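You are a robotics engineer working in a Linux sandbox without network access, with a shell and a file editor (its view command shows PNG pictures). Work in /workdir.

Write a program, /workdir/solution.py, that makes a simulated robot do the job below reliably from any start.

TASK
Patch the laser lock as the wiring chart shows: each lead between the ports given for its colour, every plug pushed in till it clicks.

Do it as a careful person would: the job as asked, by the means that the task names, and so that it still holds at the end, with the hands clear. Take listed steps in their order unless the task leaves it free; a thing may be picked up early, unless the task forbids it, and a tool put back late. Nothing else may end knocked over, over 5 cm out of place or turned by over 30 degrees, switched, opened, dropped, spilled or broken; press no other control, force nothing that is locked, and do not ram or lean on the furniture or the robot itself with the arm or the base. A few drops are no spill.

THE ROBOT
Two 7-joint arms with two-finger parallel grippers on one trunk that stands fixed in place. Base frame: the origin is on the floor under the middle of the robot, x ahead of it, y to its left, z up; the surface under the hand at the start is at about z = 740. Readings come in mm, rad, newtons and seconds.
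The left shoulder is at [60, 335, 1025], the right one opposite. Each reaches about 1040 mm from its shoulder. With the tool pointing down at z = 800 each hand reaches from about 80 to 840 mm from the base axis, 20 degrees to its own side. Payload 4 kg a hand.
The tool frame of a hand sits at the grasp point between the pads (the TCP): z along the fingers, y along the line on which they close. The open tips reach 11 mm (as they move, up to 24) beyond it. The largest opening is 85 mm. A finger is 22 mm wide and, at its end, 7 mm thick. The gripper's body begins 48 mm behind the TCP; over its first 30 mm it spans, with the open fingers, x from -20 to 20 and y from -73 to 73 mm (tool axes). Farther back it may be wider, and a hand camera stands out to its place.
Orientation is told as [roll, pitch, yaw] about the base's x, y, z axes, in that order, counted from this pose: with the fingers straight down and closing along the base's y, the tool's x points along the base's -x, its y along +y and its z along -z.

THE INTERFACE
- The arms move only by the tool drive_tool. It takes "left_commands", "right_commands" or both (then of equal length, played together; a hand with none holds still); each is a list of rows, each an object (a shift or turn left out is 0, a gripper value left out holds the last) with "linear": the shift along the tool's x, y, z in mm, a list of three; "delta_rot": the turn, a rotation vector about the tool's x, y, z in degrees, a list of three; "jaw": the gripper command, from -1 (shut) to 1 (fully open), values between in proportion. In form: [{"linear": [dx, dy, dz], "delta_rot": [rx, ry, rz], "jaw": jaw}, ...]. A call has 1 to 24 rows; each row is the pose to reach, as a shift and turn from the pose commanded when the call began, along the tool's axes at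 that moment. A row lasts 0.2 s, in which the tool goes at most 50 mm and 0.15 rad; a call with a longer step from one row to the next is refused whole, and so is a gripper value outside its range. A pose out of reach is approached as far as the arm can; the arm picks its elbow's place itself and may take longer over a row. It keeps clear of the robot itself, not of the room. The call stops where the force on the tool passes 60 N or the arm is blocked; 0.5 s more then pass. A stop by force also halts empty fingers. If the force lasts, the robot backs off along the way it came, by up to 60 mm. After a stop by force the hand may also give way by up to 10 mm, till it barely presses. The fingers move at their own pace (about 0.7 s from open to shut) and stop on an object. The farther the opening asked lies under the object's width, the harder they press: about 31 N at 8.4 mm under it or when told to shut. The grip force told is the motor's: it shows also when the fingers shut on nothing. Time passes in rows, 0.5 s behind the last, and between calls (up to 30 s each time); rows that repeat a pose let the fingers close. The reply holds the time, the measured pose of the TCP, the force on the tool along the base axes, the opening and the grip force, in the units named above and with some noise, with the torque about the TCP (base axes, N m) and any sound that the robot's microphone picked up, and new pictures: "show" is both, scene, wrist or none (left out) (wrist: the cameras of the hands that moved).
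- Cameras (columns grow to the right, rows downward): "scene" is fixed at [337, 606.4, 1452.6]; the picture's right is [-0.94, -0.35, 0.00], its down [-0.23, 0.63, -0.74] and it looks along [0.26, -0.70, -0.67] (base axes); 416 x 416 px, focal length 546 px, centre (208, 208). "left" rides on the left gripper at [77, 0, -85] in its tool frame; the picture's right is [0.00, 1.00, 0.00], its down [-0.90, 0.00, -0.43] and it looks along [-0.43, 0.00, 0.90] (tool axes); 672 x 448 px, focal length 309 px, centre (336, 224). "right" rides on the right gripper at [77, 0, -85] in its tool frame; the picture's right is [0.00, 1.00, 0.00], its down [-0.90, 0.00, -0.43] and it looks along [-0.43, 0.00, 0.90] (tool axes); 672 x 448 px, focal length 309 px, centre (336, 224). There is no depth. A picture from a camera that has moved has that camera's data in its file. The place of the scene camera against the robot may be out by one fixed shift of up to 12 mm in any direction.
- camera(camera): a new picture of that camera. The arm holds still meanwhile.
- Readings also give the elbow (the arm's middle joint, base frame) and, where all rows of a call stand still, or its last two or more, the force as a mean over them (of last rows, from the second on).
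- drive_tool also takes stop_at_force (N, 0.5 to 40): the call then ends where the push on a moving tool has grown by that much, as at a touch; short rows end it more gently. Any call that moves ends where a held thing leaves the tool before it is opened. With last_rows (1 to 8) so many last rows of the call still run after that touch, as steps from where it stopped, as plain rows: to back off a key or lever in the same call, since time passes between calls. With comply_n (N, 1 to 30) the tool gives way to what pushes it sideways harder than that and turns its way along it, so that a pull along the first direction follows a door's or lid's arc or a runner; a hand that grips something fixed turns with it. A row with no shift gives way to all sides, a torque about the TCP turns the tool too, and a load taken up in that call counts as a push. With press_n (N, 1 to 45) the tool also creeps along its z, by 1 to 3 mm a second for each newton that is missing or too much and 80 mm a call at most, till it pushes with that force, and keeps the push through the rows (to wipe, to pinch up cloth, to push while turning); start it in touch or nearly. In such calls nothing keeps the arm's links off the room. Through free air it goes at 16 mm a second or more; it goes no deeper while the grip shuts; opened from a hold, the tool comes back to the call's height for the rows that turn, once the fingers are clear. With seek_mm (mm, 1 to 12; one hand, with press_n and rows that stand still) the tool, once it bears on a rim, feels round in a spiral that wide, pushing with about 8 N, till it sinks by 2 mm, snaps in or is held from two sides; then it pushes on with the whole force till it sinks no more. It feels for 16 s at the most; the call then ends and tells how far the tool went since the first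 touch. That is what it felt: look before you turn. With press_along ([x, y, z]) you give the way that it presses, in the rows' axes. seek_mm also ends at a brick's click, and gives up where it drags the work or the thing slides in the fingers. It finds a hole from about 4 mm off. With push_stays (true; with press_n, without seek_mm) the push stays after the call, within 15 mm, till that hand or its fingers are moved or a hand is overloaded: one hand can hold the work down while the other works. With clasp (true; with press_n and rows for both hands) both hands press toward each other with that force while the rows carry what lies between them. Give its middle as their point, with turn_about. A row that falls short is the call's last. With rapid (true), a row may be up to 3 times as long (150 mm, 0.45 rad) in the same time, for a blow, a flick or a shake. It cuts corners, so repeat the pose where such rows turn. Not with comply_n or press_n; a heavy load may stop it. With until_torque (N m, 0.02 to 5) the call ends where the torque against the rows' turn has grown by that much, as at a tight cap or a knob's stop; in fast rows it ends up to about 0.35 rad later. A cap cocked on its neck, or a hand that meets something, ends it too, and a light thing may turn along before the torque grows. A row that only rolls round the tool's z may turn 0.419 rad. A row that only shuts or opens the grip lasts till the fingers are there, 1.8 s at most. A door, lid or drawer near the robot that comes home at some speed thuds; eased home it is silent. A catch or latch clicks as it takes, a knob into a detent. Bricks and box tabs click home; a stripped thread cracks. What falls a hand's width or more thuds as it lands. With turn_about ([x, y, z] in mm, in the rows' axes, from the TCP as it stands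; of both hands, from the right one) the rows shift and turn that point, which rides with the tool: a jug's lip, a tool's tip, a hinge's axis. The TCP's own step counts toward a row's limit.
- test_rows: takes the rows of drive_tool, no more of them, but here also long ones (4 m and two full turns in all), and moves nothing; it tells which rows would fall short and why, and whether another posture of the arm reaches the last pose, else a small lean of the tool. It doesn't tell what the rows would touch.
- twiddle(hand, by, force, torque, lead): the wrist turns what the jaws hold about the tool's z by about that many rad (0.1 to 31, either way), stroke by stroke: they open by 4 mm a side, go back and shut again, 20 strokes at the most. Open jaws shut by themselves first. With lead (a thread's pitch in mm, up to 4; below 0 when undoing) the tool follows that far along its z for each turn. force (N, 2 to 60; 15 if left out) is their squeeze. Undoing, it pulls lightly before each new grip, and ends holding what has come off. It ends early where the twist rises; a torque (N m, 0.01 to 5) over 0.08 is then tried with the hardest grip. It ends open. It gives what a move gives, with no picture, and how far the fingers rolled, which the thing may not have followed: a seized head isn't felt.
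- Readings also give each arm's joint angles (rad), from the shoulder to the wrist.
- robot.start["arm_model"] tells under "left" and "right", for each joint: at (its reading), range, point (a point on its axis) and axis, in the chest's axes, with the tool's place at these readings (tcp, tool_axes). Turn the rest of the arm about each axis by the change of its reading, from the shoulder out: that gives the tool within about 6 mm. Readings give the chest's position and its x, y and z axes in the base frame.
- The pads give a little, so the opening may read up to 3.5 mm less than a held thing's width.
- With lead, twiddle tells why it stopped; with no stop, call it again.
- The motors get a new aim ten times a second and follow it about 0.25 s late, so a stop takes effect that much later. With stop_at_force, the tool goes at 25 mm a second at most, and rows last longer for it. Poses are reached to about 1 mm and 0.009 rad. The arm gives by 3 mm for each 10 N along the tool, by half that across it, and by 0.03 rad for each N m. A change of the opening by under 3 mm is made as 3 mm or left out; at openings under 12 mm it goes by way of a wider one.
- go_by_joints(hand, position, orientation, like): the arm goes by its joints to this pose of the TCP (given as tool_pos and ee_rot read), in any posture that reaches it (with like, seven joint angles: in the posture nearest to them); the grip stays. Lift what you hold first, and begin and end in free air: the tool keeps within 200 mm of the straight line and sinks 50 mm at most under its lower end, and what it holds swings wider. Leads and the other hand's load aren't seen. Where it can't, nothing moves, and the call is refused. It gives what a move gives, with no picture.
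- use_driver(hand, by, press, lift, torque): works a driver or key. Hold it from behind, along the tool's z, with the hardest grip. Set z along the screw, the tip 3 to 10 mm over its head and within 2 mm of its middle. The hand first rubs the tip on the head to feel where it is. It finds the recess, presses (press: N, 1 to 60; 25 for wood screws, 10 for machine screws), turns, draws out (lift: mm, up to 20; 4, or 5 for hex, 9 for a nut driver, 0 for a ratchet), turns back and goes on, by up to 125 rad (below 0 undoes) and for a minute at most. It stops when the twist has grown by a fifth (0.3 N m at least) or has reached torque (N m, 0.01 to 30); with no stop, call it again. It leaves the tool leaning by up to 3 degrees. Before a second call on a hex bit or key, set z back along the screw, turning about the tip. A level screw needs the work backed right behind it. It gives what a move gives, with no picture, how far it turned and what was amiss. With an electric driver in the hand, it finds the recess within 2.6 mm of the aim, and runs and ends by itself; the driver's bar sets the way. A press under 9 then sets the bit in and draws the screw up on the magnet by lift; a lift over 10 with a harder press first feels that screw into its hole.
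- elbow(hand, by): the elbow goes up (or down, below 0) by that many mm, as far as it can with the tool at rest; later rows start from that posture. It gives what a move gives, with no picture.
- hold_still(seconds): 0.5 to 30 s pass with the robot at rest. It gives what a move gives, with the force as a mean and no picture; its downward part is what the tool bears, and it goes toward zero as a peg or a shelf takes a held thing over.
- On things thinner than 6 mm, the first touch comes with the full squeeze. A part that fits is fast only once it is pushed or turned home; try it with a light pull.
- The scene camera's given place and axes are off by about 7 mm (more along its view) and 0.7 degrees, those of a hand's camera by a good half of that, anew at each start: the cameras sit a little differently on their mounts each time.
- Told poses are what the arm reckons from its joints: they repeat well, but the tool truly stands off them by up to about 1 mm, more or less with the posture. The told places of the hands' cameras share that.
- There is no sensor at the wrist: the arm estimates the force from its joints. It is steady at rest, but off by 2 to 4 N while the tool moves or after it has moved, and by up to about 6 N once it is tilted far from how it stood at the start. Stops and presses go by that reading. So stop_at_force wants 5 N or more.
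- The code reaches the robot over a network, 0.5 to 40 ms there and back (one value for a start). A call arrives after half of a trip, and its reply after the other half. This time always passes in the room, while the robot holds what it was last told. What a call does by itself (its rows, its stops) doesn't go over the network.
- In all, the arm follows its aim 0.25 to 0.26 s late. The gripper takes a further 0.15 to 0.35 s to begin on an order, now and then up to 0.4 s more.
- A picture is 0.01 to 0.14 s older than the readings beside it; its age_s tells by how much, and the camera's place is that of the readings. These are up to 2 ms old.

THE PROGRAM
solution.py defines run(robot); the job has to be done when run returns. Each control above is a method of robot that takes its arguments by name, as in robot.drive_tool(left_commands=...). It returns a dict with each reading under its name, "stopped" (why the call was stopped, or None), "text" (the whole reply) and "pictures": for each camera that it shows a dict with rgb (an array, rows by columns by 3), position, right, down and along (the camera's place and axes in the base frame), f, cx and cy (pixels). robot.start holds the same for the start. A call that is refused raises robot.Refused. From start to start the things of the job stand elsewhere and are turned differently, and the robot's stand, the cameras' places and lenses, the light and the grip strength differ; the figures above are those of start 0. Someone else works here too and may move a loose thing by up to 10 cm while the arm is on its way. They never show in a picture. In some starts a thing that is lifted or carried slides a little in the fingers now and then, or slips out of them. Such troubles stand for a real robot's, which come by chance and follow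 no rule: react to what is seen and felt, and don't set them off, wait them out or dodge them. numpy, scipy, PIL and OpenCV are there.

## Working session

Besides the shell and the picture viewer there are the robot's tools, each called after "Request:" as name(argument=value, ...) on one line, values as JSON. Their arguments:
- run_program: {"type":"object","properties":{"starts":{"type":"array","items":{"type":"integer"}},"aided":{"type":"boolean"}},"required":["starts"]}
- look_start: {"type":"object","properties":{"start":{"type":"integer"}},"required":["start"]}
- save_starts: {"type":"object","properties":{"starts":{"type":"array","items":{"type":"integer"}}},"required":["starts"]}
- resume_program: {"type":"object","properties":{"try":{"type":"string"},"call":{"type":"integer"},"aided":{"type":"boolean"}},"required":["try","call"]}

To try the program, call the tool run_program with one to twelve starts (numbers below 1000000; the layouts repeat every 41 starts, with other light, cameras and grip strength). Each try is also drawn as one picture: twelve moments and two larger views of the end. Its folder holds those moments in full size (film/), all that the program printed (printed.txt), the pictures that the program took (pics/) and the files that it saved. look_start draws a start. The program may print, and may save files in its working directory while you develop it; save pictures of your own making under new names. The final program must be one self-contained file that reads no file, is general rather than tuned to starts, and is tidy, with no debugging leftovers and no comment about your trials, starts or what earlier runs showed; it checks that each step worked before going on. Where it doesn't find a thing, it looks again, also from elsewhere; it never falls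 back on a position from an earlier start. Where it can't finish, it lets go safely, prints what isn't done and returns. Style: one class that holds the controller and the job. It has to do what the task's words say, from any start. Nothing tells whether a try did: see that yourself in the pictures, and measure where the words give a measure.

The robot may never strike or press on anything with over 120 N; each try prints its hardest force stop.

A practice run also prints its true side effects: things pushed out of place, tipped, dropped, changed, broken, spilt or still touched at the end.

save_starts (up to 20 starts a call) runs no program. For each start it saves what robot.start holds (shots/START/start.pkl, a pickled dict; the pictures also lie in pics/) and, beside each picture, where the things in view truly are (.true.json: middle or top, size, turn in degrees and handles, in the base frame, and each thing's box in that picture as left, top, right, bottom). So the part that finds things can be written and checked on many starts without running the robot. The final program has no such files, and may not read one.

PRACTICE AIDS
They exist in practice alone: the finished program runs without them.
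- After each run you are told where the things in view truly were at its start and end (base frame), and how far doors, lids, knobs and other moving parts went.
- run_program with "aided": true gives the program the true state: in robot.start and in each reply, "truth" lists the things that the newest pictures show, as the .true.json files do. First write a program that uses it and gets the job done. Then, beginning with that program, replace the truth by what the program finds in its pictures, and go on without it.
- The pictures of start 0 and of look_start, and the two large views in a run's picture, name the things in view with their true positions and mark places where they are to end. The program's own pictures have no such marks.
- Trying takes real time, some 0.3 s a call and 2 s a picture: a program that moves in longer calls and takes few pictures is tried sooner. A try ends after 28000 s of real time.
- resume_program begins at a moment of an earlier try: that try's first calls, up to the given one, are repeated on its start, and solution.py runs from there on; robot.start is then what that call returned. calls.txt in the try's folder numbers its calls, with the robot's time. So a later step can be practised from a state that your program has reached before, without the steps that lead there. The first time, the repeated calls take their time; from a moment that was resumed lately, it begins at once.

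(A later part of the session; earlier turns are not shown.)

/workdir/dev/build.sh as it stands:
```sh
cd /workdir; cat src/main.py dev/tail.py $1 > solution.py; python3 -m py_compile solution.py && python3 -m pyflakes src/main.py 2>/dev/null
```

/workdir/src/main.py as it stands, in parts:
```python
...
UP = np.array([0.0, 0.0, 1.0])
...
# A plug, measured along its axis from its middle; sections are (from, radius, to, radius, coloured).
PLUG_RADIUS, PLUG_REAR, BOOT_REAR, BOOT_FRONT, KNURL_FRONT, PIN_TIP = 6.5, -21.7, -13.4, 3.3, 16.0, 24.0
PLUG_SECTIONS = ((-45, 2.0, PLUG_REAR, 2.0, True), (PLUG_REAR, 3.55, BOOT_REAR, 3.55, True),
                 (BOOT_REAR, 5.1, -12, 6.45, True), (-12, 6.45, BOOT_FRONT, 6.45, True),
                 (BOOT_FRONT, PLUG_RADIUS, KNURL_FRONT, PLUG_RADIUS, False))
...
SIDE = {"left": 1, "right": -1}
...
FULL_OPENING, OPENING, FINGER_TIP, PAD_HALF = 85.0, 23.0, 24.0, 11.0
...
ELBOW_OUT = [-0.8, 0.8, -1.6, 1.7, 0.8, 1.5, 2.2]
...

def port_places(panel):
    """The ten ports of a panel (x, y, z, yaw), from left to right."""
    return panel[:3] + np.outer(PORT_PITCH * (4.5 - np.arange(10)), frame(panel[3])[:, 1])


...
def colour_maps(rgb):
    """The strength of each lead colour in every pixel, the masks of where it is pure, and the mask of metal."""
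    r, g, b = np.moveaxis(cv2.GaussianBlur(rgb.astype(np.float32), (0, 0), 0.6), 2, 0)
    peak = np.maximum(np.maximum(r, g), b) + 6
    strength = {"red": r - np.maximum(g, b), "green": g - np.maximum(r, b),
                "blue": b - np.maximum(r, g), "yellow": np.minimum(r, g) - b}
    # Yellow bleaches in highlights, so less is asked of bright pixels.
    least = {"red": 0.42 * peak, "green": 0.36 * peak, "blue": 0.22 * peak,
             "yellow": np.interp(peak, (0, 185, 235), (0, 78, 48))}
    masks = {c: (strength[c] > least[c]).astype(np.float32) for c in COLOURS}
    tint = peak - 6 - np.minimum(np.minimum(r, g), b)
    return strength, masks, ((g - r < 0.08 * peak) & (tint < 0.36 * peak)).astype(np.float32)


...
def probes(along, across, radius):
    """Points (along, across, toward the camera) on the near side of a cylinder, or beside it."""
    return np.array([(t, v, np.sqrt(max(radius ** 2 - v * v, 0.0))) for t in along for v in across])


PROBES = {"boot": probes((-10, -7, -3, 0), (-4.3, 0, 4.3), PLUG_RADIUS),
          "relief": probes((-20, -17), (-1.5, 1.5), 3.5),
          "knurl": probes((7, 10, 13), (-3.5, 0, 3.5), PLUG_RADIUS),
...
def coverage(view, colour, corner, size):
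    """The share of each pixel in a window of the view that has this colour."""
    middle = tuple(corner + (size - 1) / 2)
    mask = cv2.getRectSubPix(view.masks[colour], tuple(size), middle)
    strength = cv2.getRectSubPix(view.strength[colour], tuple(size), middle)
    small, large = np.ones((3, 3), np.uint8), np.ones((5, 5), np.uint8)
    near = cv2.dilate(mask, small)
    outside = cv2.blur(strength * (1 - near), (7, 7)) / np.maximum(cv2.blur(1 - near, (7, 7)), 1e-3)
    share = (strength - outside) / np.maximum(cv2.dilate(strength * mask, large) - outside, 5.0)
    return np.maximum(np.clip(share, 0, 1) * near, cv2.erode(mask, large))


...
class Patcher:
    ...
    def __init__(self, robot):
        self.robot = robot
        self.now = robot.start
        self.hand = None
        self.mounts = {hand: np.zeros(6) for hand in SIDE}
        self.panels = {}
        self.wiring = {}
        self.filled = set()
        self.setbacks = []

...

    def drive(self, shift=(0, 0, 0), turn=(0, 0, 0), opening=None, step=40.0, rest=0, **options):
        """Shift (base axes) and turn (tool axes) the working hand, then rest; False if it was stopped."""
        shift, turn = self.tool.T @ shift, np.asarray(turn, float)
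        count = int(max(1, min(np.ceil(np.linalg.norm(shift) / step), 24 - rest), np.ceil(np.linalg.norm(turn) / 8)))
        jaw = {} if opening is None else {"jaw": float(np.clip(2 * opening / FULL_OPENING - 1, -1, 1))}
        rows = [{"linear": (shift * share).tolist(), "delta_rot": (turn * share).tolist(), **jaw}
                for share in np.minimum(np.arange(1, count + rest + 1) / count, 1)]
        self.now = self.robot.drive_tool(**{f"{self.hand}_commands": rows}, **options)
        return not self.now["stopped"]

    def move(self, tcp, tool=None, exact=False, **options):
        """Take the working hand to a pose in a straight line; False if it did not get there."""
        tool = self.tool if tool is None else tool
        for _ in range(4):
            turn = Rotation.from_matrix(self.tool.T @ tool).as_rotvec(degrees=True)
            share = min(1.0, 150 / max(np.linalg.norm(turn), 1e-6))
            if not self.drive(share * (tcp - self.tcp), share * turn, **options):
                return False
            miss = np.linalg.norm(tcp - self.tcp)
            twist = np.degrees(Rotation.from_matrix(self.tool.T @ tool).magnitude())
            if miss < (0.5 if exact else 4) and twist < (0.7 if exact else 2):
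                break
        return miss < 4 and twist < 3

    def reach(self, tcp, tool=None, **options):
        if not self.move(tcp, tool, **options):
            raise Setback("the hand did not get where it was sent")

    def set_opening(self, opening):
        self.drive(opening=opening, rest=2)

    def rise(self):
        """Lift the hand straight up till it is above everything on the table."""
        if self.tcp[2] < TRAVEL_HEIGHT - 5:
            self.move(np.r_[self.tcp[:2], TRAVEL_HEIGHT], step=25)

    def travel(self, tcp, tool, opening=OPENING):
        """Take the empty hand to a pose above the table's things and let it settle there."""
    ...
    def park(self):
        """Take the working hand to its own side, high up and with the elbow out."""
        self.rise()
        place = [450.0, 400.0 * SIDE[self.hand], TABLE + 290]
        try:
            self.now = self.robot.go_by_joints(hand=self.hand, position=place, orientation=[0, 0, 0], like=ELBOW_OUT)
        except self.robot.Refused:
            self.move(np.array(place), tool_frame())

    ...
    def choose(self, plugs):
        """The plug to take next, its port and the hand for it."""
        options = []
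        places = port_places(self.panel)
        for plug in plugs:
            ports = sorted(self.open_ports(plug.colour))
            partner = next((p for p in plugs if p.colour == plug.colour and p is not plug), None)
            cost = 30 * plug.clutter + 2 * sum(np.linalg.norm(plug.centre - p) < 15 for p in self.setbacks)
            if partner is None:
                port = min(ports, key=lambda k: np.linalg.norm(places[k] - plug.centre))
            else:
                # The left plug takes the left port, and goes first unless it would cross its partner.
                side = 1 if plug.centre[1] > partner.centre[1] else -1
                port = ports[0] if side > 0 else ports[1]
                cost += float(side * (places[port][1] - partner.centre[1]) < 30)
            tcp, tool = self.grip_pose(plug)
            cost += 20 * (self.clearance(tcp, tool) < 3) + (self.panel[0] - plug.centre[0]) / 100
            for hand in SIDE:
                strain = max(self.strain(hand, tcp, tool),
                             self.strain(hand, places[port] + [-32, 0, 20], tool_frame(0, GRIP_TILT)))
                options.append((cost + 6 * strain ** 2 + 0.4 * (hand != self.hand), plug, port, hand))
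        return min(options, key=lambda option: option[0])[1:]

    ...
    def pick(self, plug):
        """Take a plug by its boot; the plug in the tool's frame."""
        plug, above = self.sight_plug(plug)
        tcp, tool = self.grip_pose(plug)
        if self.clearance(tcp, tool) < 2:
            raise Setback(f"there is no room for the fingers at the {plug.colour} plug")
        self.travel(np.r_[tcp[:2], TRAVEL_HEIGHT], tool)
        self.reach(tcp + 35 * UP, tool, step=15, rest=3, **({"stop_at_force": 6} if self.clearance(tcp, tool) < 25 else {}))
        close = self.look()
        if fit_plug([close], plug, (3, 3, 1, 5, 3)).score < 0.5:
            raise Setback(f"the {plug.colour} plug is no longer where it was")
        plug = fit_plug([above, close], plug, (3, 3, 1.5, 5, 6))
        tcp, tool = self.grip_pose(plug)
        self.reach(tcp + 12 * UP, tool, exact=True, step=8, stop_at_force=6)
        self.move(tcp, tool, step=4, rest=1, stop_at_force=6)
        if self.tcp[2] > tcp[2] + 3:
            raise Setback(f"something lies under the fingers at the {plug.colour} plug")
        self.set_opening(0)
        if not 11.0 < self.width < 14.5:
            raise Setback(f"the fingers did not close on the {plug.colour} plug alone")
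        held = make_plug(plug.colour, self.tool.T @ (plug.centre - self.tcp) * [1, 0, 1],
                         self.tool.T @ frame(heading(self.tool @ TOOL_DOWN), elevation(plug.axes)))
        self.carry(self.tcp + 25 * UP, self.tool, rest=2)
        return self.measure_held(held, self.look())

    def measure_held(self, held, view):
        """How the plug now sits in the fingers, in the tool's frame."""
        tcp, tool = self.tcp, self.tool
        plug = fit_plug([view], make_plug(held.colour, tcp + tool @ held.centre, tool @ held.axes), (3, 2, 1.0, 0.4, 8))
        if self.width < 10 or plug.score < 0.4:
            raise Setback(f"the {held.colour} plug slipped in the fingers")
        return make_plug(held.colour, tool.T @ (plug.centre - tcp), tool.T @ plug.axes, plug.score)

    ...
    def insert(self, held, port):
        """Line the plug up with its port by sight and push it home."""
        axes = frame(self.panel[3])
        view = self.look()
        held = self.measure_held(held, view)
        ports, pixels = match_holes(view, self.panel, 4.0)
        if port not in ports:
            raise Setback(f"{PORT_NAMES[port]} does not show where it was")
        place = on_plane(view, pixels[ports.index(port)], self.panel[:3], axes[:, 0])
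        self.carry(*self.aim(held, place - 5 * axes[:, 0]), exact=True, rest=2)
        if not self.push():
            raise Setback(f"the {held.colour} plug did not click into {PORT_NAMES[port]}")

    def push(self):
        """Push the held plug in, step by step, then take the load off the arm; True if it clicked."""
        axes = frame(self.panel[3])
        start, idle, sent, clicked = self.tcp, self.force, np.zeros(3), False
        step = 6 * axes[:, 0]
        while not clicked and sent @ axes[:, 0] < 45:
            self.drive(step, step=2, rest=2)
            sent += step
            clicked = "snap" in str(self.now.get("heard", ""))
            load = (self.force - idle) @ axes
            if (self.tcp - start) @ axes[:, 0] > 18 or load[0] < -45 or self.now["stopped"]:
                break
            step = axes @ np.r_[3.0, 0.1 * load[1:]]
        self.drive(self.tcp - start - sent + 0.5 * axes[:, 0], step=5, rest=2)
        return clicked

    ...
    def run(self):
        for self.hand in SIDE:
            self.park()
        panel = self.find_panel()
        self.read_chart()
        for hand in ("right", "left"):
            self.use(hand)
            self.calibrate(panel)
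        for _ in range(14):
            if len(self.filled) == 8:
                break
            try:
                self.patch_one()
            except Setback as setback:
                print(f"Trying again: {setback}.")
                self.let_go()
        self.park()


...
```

View /workdir/dev/m.png

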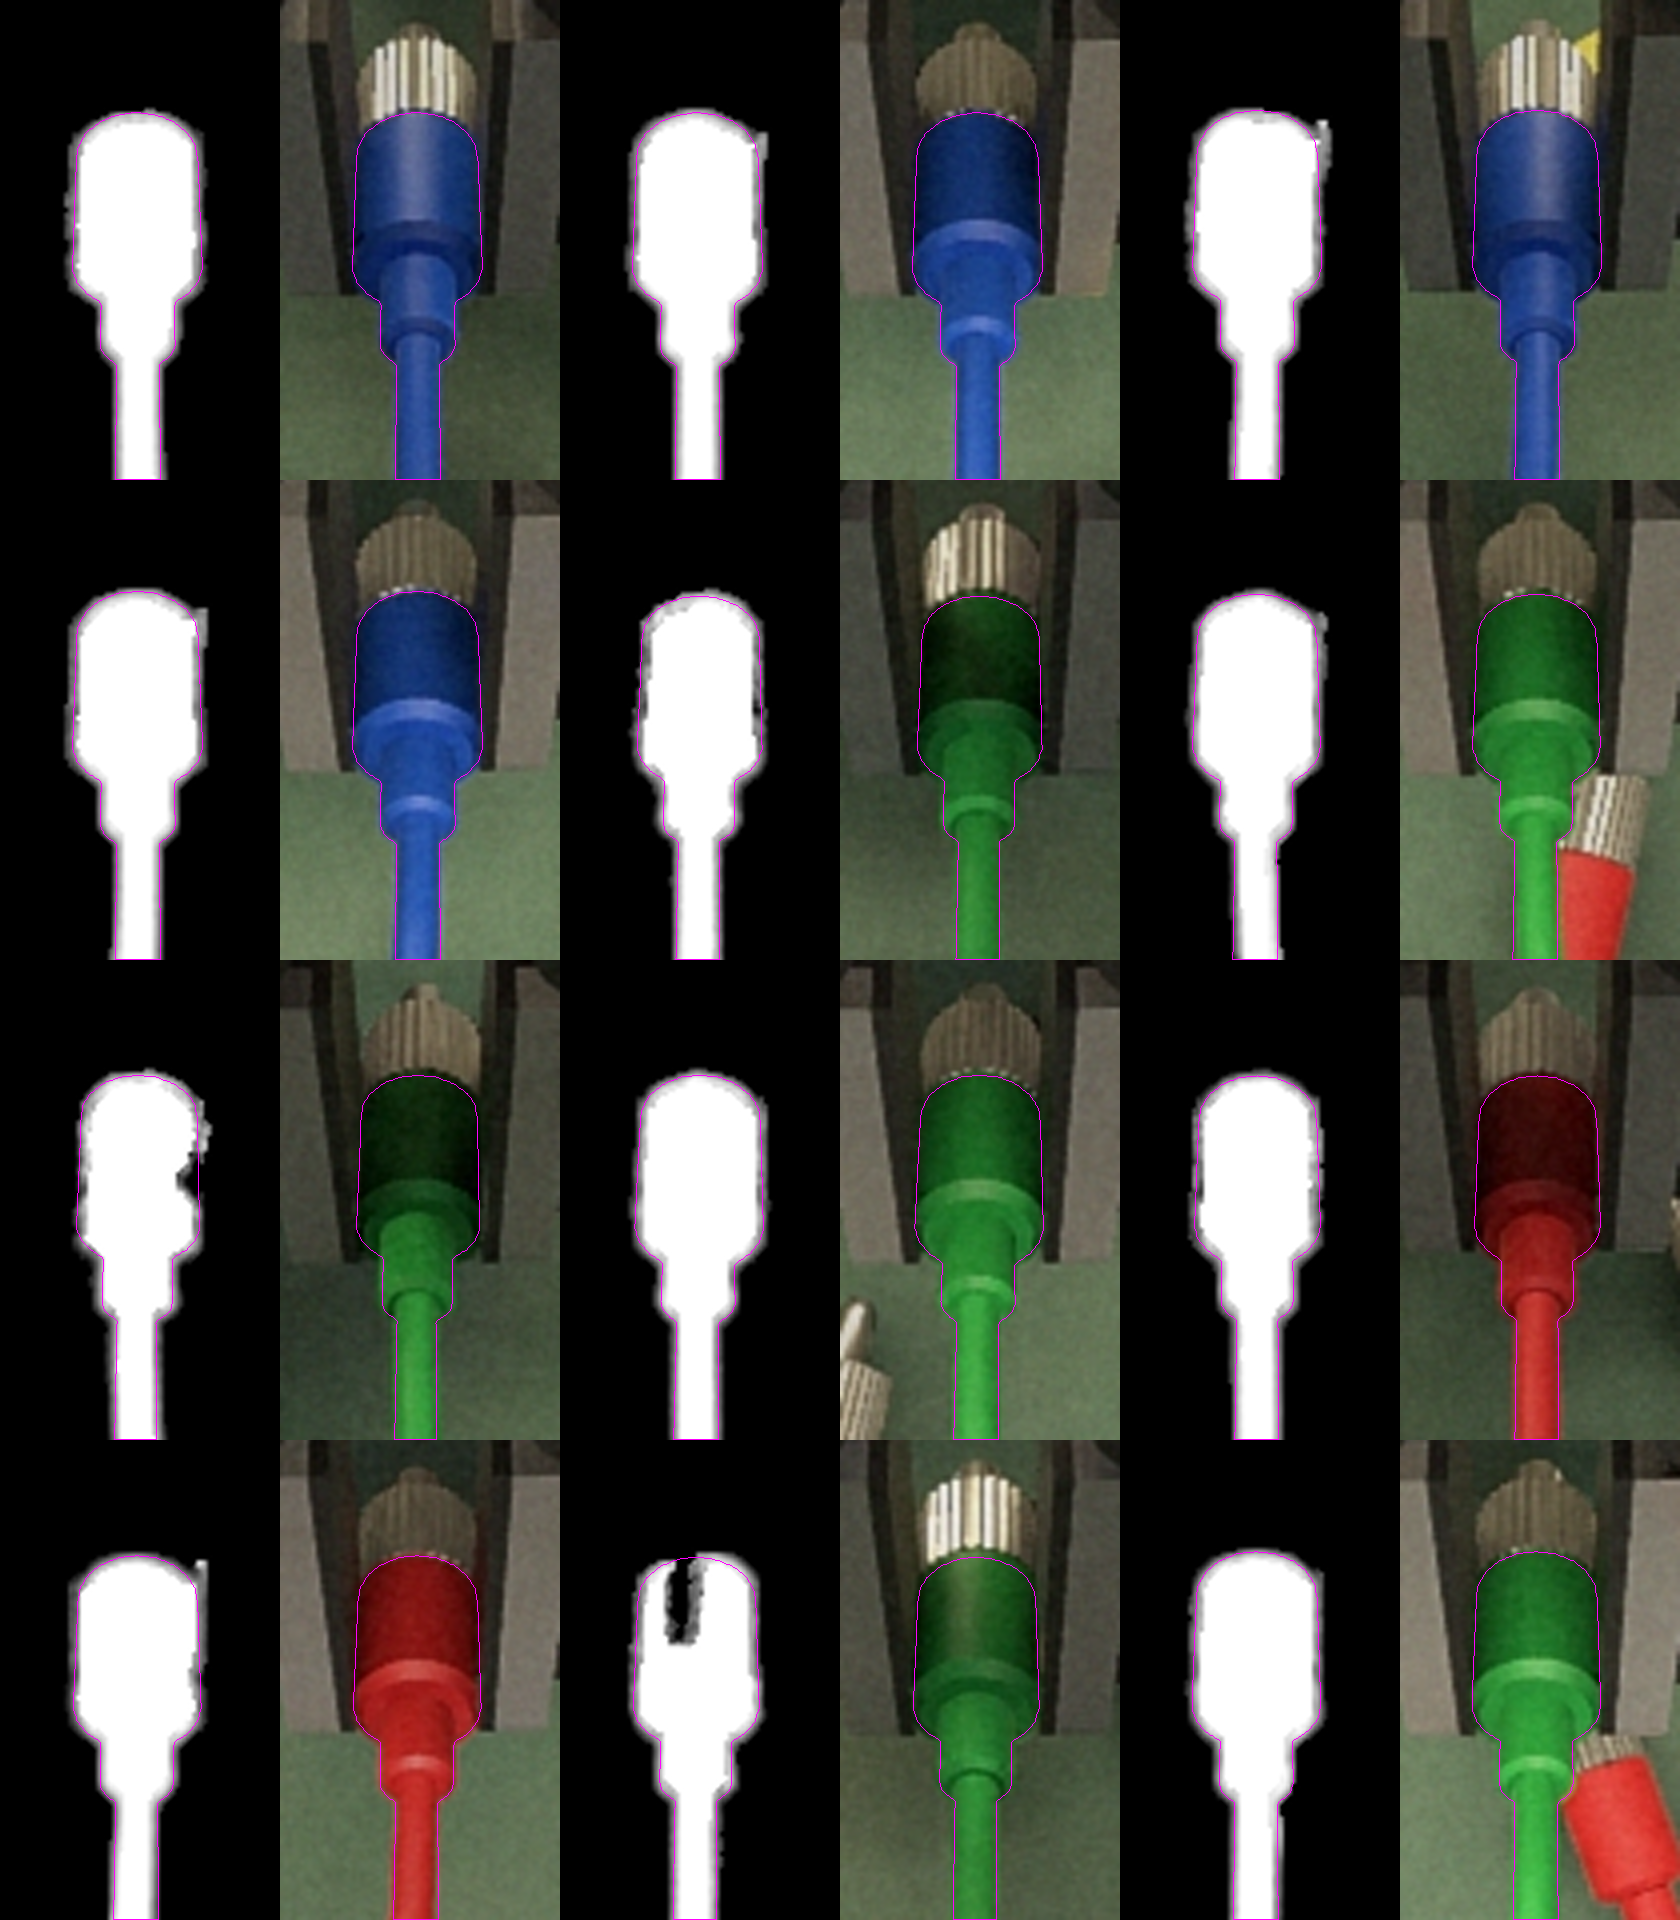

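```bash
cd /workdir; grep -B3 "something lies" runs/009_start1/log.txt | cut -c1-150; grep -B12 -A3 "PUSHED" runs/009_start1/log.txt | cut -c1-150
```

```text
      #139 drive l t212.0 p[391.3, 61.7, 779.5] r[  0.1 -10.    6.8] F[ 0.3  1.5 -0.3] w23.1 q[ 0.2  0.9 -0.9  2.   1.2  0.8  1.2]
      #140 drive l t212.7 p[391.5, 61.7, 778.2] r[  0.1 -10.    6.8] F[-0.4  1.5  0. ] w23.1 q[ 0.2  0.9 -0.9  2.   1.2  0.8  1.2]
      #141 drive l t213.9 p[391.7, 61.5, 774.6] r[  0.1 -10.    6.8] F[-0.6  0.9  1. ] w23.1 q[ 0.2  0.9 -0.9  2.   1.2  0.8  1.2] stopped in row 3 (l
PRINT Trying again: something lies under the fingers at the yellow plug.
--
      #153 drive l t227.1 p[392.3, 61.5, 778.2] r[  0.3 -10.1   6.9] F[0.6 0.7 0.6] w23.1 q[ 0.2  0.8 -0.9  2.   1.2  0.8  1.2]
      #154 drive l t227.9 p[391.6, 61.5, 779.9] r[ -0.2 -10.2   7. ] F[-0.1  0.3  0.9] w23.1 q[ 0.2  0.8 -0.9  2.   1.2  0.8  1.2]
      #155 drive l t229.2 p[390.3, 60.7, 773.9] r[ -0.1 -10.    6.8] F[-1.4  0.1  2.6] w23.1 q[ 0.2  0.9 -0.9  2.   1.2  0.8  1.2] stopped in row 4 (l
PRINT Trying again: something lies under the fingers at the yellow plug.
--
      #164 LOOK pick
      #165 drive l t241.2 p[416.2, -77.2, 778.9] r[ -0.1 -10.  -12. ] F[0.8 1.6 0.6] w23.1 q[ 0.4  1.  -0.9  1.6  1.2  1.   1.6]
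      #166 drive l t242.8 p[416.1, -77.6, 770.7] r[  0.3  -9.9 -12. ] F[0.6 3.4 1.6] w22.8 q[ 0.4  1.  -0.9  1.6  1.2  1.   1.6] stopped in row 5 (lef
PRINT Trying again: something lies under the fingers at the red plug.
--
      #175 LOOK pick
      #176 drive l t254.8 p[410.0, -101.9, 778.7] r[  0.1 -10.1   1.9] F[0.8 1.  0. ] w23.1 q[ 0.5  1.  -0.9  1.5  1.1  1.   1.4]
      #177 drive l t256.1 p[410.0, -103.7, 772.2] r[  0.2 -10.1   2. ] F[-0.5  1.9 -0.1] w23.1 q[ 0.5  1.  -0.9  1.5  1.1  1.   1.4] stopped in row 4 
PRINT Trying again: something lies under the fingers at the green plug.
--
      #189 drive l t269.8 p[384.6, 128.0, 779.0] r[-0.3 -9.9  2.8] F[ 0.5  1.  -0.7] w23.1 q[ 0.   0.8 -0.9  2.2  1.3  0.7  1.2]
      #190 drive l t270.5 p[383.9, 127.1, 778.1] r[ 0.2 -9.8  2.7] F[ 0.5  1.5 -0.5] w23.1 q[ 0.1  0.8 -0.9  2.2  1.3  0.7  1.2]
      #191 drive l t271.7 p[383.9, 126.8, 773.0] r[  0.2 -10.3   2.7] F[0.7 1.6 0. ] w23.1 q[ 0.1  0.8 -0.8  2.2  1.3  0.7  1.2] stopped in row 3 (lef
PRINT Trying again: something lies under the fingers at the yellow plug.
      #71 drive l t107.5 p[478.6, 127.7, 808.2] r[ 0.  20.4  0.3] F[-21.8   9.3   6.4] w12.7 q[-0.1  1.2 -1.1  1.4  0.8  1.4  2.2]
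  PUSH
      #72 drive l t109.0 p[478.8, 127.7, 808.1] r[ 0.  20.1  0.2] F[-34.   11.7   9. ] w12.7 q[-0.1  1.2 -1.1  1.4  0.8  1.4  2.2]
      #73 drive l t110.3 p[478.8, 127.7, 808.0] r[ 0.  20.   0.2] F[-37.9  11.7   9.7] w12.7 q[-0.1  1.2 -1.1  1.4  0.8  1.4  2.2]
      #74 drive l t111.6 p[482.3, 127.1, 810.0] r[ 0.  20.  -0.2] F[-39.5  13.2  12.7] w12.7 q[-0.1  1.2 -1.1  1.4  0.8  1.4  2.2]
      #75 drive l t112.9 p[482.3, 127.1, 809.9] r[ 0.  19.9 -0.2] F[-45.1  14.2  13.9] w12.7 q[-0.1  1.2 -1.1  1.4  0.8  1.4  2.2]
      #76 drive l t114.2 p[488.9, 126.6, 812.9] r[-0.1 20.  -0.8] F[-38.6  11.8  15.3] w12.7 q[-0.1  1.2 -1.1  1.3  0.8  1.5  2.2]
      #77 drive l t115.6 p[488.9, 126.6, 812.9] r[-0.2 20.1 -0.9] F[-42.9  11.5  14.6] w12.7 q[-0.1  1.2 -1.1  1.3  0.8  1.5  2.2]
      #78 drive l t116.9 p[493.5, 126.5, 814.6] r[-0.1 20.1 -1.1] F[-41.3  11.4  15.1] w12.7 q[-0.1  1.2 -1.1  1.3  0.8  1.5  2.2]
      #79 drive l t118.2 p[493.5, 126.6, 814.6] r[-0.2 20.1 -1.3] F[-44.7  11.4  15. ] w12.7 q[-0.1  1.2 -1.1  1.3  0.8  1.5  2.2]
      #80 drive l t119.5 p[498.2, 126.6, 816.6] r[-0.3 20.2 -1.6] F[-43.1  11.8  16.9] w12.7 q[-0.1  1.2 -1.1  1.3  0.8  1.5  2.2]
      #81 drive l t121.1 p[497.8, 126.4, 816.8] r[ 0.1 20.6 -0.5] F[-26.2  12.6  10.3] w12.7 q[-0.1  1.2 -1.1  1.3  0.7  1.5  2.2]
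  PUSHED False
PRINT Trying again: the blue plug did not click into DETECTOR OUT.
      #82 drive l t124.7 p[430.3, 123.3, 815.8] r[ 0.4 21.1  0.9] F[0.9 2.6 0.2] w12.7 q[-0.2  1.1 -1.1  1.5  0.7  1.4  2. ]
      #83 drive l t125.7 p[418.7, 125.8, 816.7] r[ 0.1 20.7 -0.5] F[1.6 2.6 0.3] w12.7 q[-0.2  1.1 -1.1  1.6  0.7  1.3  2. ]
```

```bash
cd /workdir; python3 - <<'E'
s=open('src/main.py').read()
a=s.index('    def drive(self'); b=s.index('    def reach(')
s=s[:a]+'''    def drive(self, shift=(0, 0, 0), turn=(0, 0, 0), opening=None, step=40.0, rest=0, **options):
        """Shift (base axes) and turn (tool axes) the working hand, then rest; False if it was stopped."""
        tcp, tool = self.commanded[self.hand]
        linear, turn = tool.T @ shift, np.asarray(turn, float)
        count = int(max(1, min(np.ceil(np.linalg.norm(shift) / step), 24 - rest), np.ceil(np.linalg.norm(turn) / 8)))
        jaw = {} if opening is None else {"jaw": float(np.clip(2 * opening / FULL_OPENING - 1, -1, 1))}
        rows = [{"linear": (linear * share).tolist(), "delta_rot": (turn * share).tolist(), **jaw}
                for share in np.minimum(np.arange(1, count + rest + 1) / count, 1)]
        self.now = self.robot.drive_tool(**{f"{self.hand}_commands": rows}, **options)
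        self.commanded[self.hand] = tcp + shift, tool @ Rotation.from_rotvec(turn, degrees=True).as_matrix()
        if self.now["stopped"]:
            self.trust_readings()
        return not self.now["stopped"]

    def trust_readings(self, share=1.0):
        """Draw the pose that is taken as commanded toward the measured one."""
        tcp, tool = self.commanded.get(self.hand, (self.tcp, self.tool))
        turn = Rotation.from_rotvec(share * turn_between(tool, self.tool), degrees=True)
        self.commanded[self.hand] = tcp + share * (self.tcp - tcp), tool @ turn.as_matrix()

    def move(self, tcp, tool=None, within=3.0, **options):
        """Take the working hand to a pose in a straight line; False if it did not get there."""
        tool = self.commanded[self.hand][1] if tool is None else tool
        for _ in range(3):
            old_tcp, old_tool = self.commanded[self.hand]
            turn = turn_between(old_tool, tool)
            share = min(1.0, 150 / max(np.linalg.norm(turn), 1e-6))
            if not self.drive(share * (tcp - old_tcp), share * turn, **options):
                return False
            miss, twist = np.linalg.norm(tcp - self.tcp), np.linalg.norm(turn_between(self.tool, tool))
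            arrived = miss < 3 and twist < 2
            self.trust_readings(0.3 if arrived else 1.0)
            if arrived and miss < within:
                break
        return arrived

'''+s[b:]
s=s.replace('''def port_places(panel):''','''def turn_between(axes, other):
    """The rotation vector, in the first axes, that turns them into the other ones."""
    return Rotation.from_matrix(axes.T @ other).as_rotvec(degrees=True)


def port_places(panel):''')
s=s.replace('''        self.hand = None
''','''        self.hand = None
        self.commanded = {}
''')
s=s.replace('''like=ELBOW_OUT)
''','''like=ELBOW_OUT)
            self.trust_readings()
''')
s=s.replace('''        for self.hand in SIDE:
            self.park()''','''        for self.hand in SIDE:
            self.trust_readings()
            self.park()''')
s=s.replace("self.reach(tcp + 12 * UP, tool, exact=True, step=8, stop_at_force=6)\n        self.move(tcp, tool, step=4, rest=1, stop_at_force=6)","self.reach(tcp + 14 * UP, tool, step=8, stop_at_force=7)\n        self.move(tcp, tool, step=4, rest=1, stop_at_force=7)")
s=s.replace("exact=True, rest=2","within=0.8, rest=2")
s=s.replace("(3, 2, 1.0, 0.4, 8)","(3, 2, 0.7, 0.4, 8)")
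s=s.replace("0.4 * (hand != self.hand)","0.4 * (hand != self.hand) - SIDE[hand] * plug.centre[1] / 300")
s=s.replace("self.drive(self.tcp - start - sent + 0.5 * axes[:, 0], step=5, rest=2)","self.drive(self.tcp - self.commanded[self.hand][0] + 0.5 * axes[:, 0], step=5, rest=2)")
s=s.replace('''    mask = cv2.getRectSubPix(view.masks[colour], tuple(size), middle)
''','''    mask = cv2.morphologyEx(cv2.getRectSubPix(view.masks[colour], tuple(size), middle), cv2.MORPH_CLOSE, np.ones((3, 3)))
''')
s=s.replace('"green": 0.36 * peak','"green": 0.33 * peak - 2')
s=s.replace("-21.7, -13.4, 3.3, 16.0, 24.0","-21.0, -12.7, 4.0, 16.0, 24.0").replace("(BOOT_REAR, 5.1, -12, 6.45, True), (-12, 6.45,","(BOOT_REAR, 5.1, -11.2, 6.45, True), (-11.2, 6.45,").replace("probes((-10, -7, -3, 0)","probes((-10, -6, -2, 1)").replace("probes((-20, -17)","probes((-19, -16)")
open('src/main.py','w').write(s)
E
bash dev/build.sh
```

```text
(no output)
```

Request:
run_program(starts=[1], aided=true)

```text
start 1: the program ran to its end; ended at 331 s after 231 calls; force stops 0; side effects: none; picture: runs/010_start1/film.png
truly, at the start (base frame, mm): yellow patch lead middle [287.0, 80.0, 743.0]; yellow plug middle [392.0, 126.0, 746.0], turned -83.0 degrees; yellow plug middle [400.0, 61.0, 746.0], turned -83.0 degrees; blue patch lead middle [325.0, 190.0, 743.0]; blue plug middle [404.0, 272.0, 746.0], turned -61.0 degrees; blue plug middle [436.0, 214.0, 746.0], turned -61.0 degrees; green patch lead middle [323.0, -216.0, 743.0]; green plug middle [419.0, -155.0, 746.0], turned -75.0 degrees; green plug middle [437.0, -219.0, 746.0], turned -75.0 degrees; red patch lead middle [323.0, -26.0, 743.0]; red plug middle [438.0, -17.0, 746.0], turned -102.0 degrees; red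 plug middle [424.0, -81.0, 746.0], turned -102.0 degrees; coil spacer middle [530.0, -387.0, 779.0], turned -90.0 degrees; lock chassis middle [576.0, 12.0, 790.0], turned -90.0 degrees; coil spacer middle [530.0, -435.0, 779.0], turned -90.0 degrees; trap coil middle [400.0, -429.0, 749.0], turned -86.0 degrees
truly, at the end (base frame, mm): yellow patch lead middle [347.0, 50.0, 755.0]; yellow plug middle [392.0, 129.0, 747.0], turned -84.0 degrees; yellow plug middle [494.0, 35.0, 783.0], turned -90.0 degrees; blue patch lead middle [386.0, 99.0, 762.0]; blue plug middle [494.0, 127.0, 782.0], turned -90.0 degrees; blue plug middle [494.0, 81.0, 781.0], turned -90.0 degrees; green patch lead middle [387.0, -58.0, 764.0]; green plug middle [494.0, -11.0, 782.0], turned -90.0 degrees; green plug middle [494.0, -103.0, 781.0], turned -90.0 degrees; red patch lead middle [362.0, -38.0, 753.0]; red plug middle [439.0, -14.0, 747.0], turned -108.0 degrees; red plug middle [494.0, -57.0, 782.0], turned -90.0 degrees; heat shield middle [490.0, 435.0, 797.0], turned -90.0 degrees; coil spacer middle [530.0, -387.0, 779.0], turned -90.0 degrees; coil spacer middle [530.0, -435.0, 779.0], turned -90.0 degrees; coil spacer middle [530.0, -483.0, 779.0], turned -90.0 degrees
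6 filled; t 330.9 ; notes 8
```

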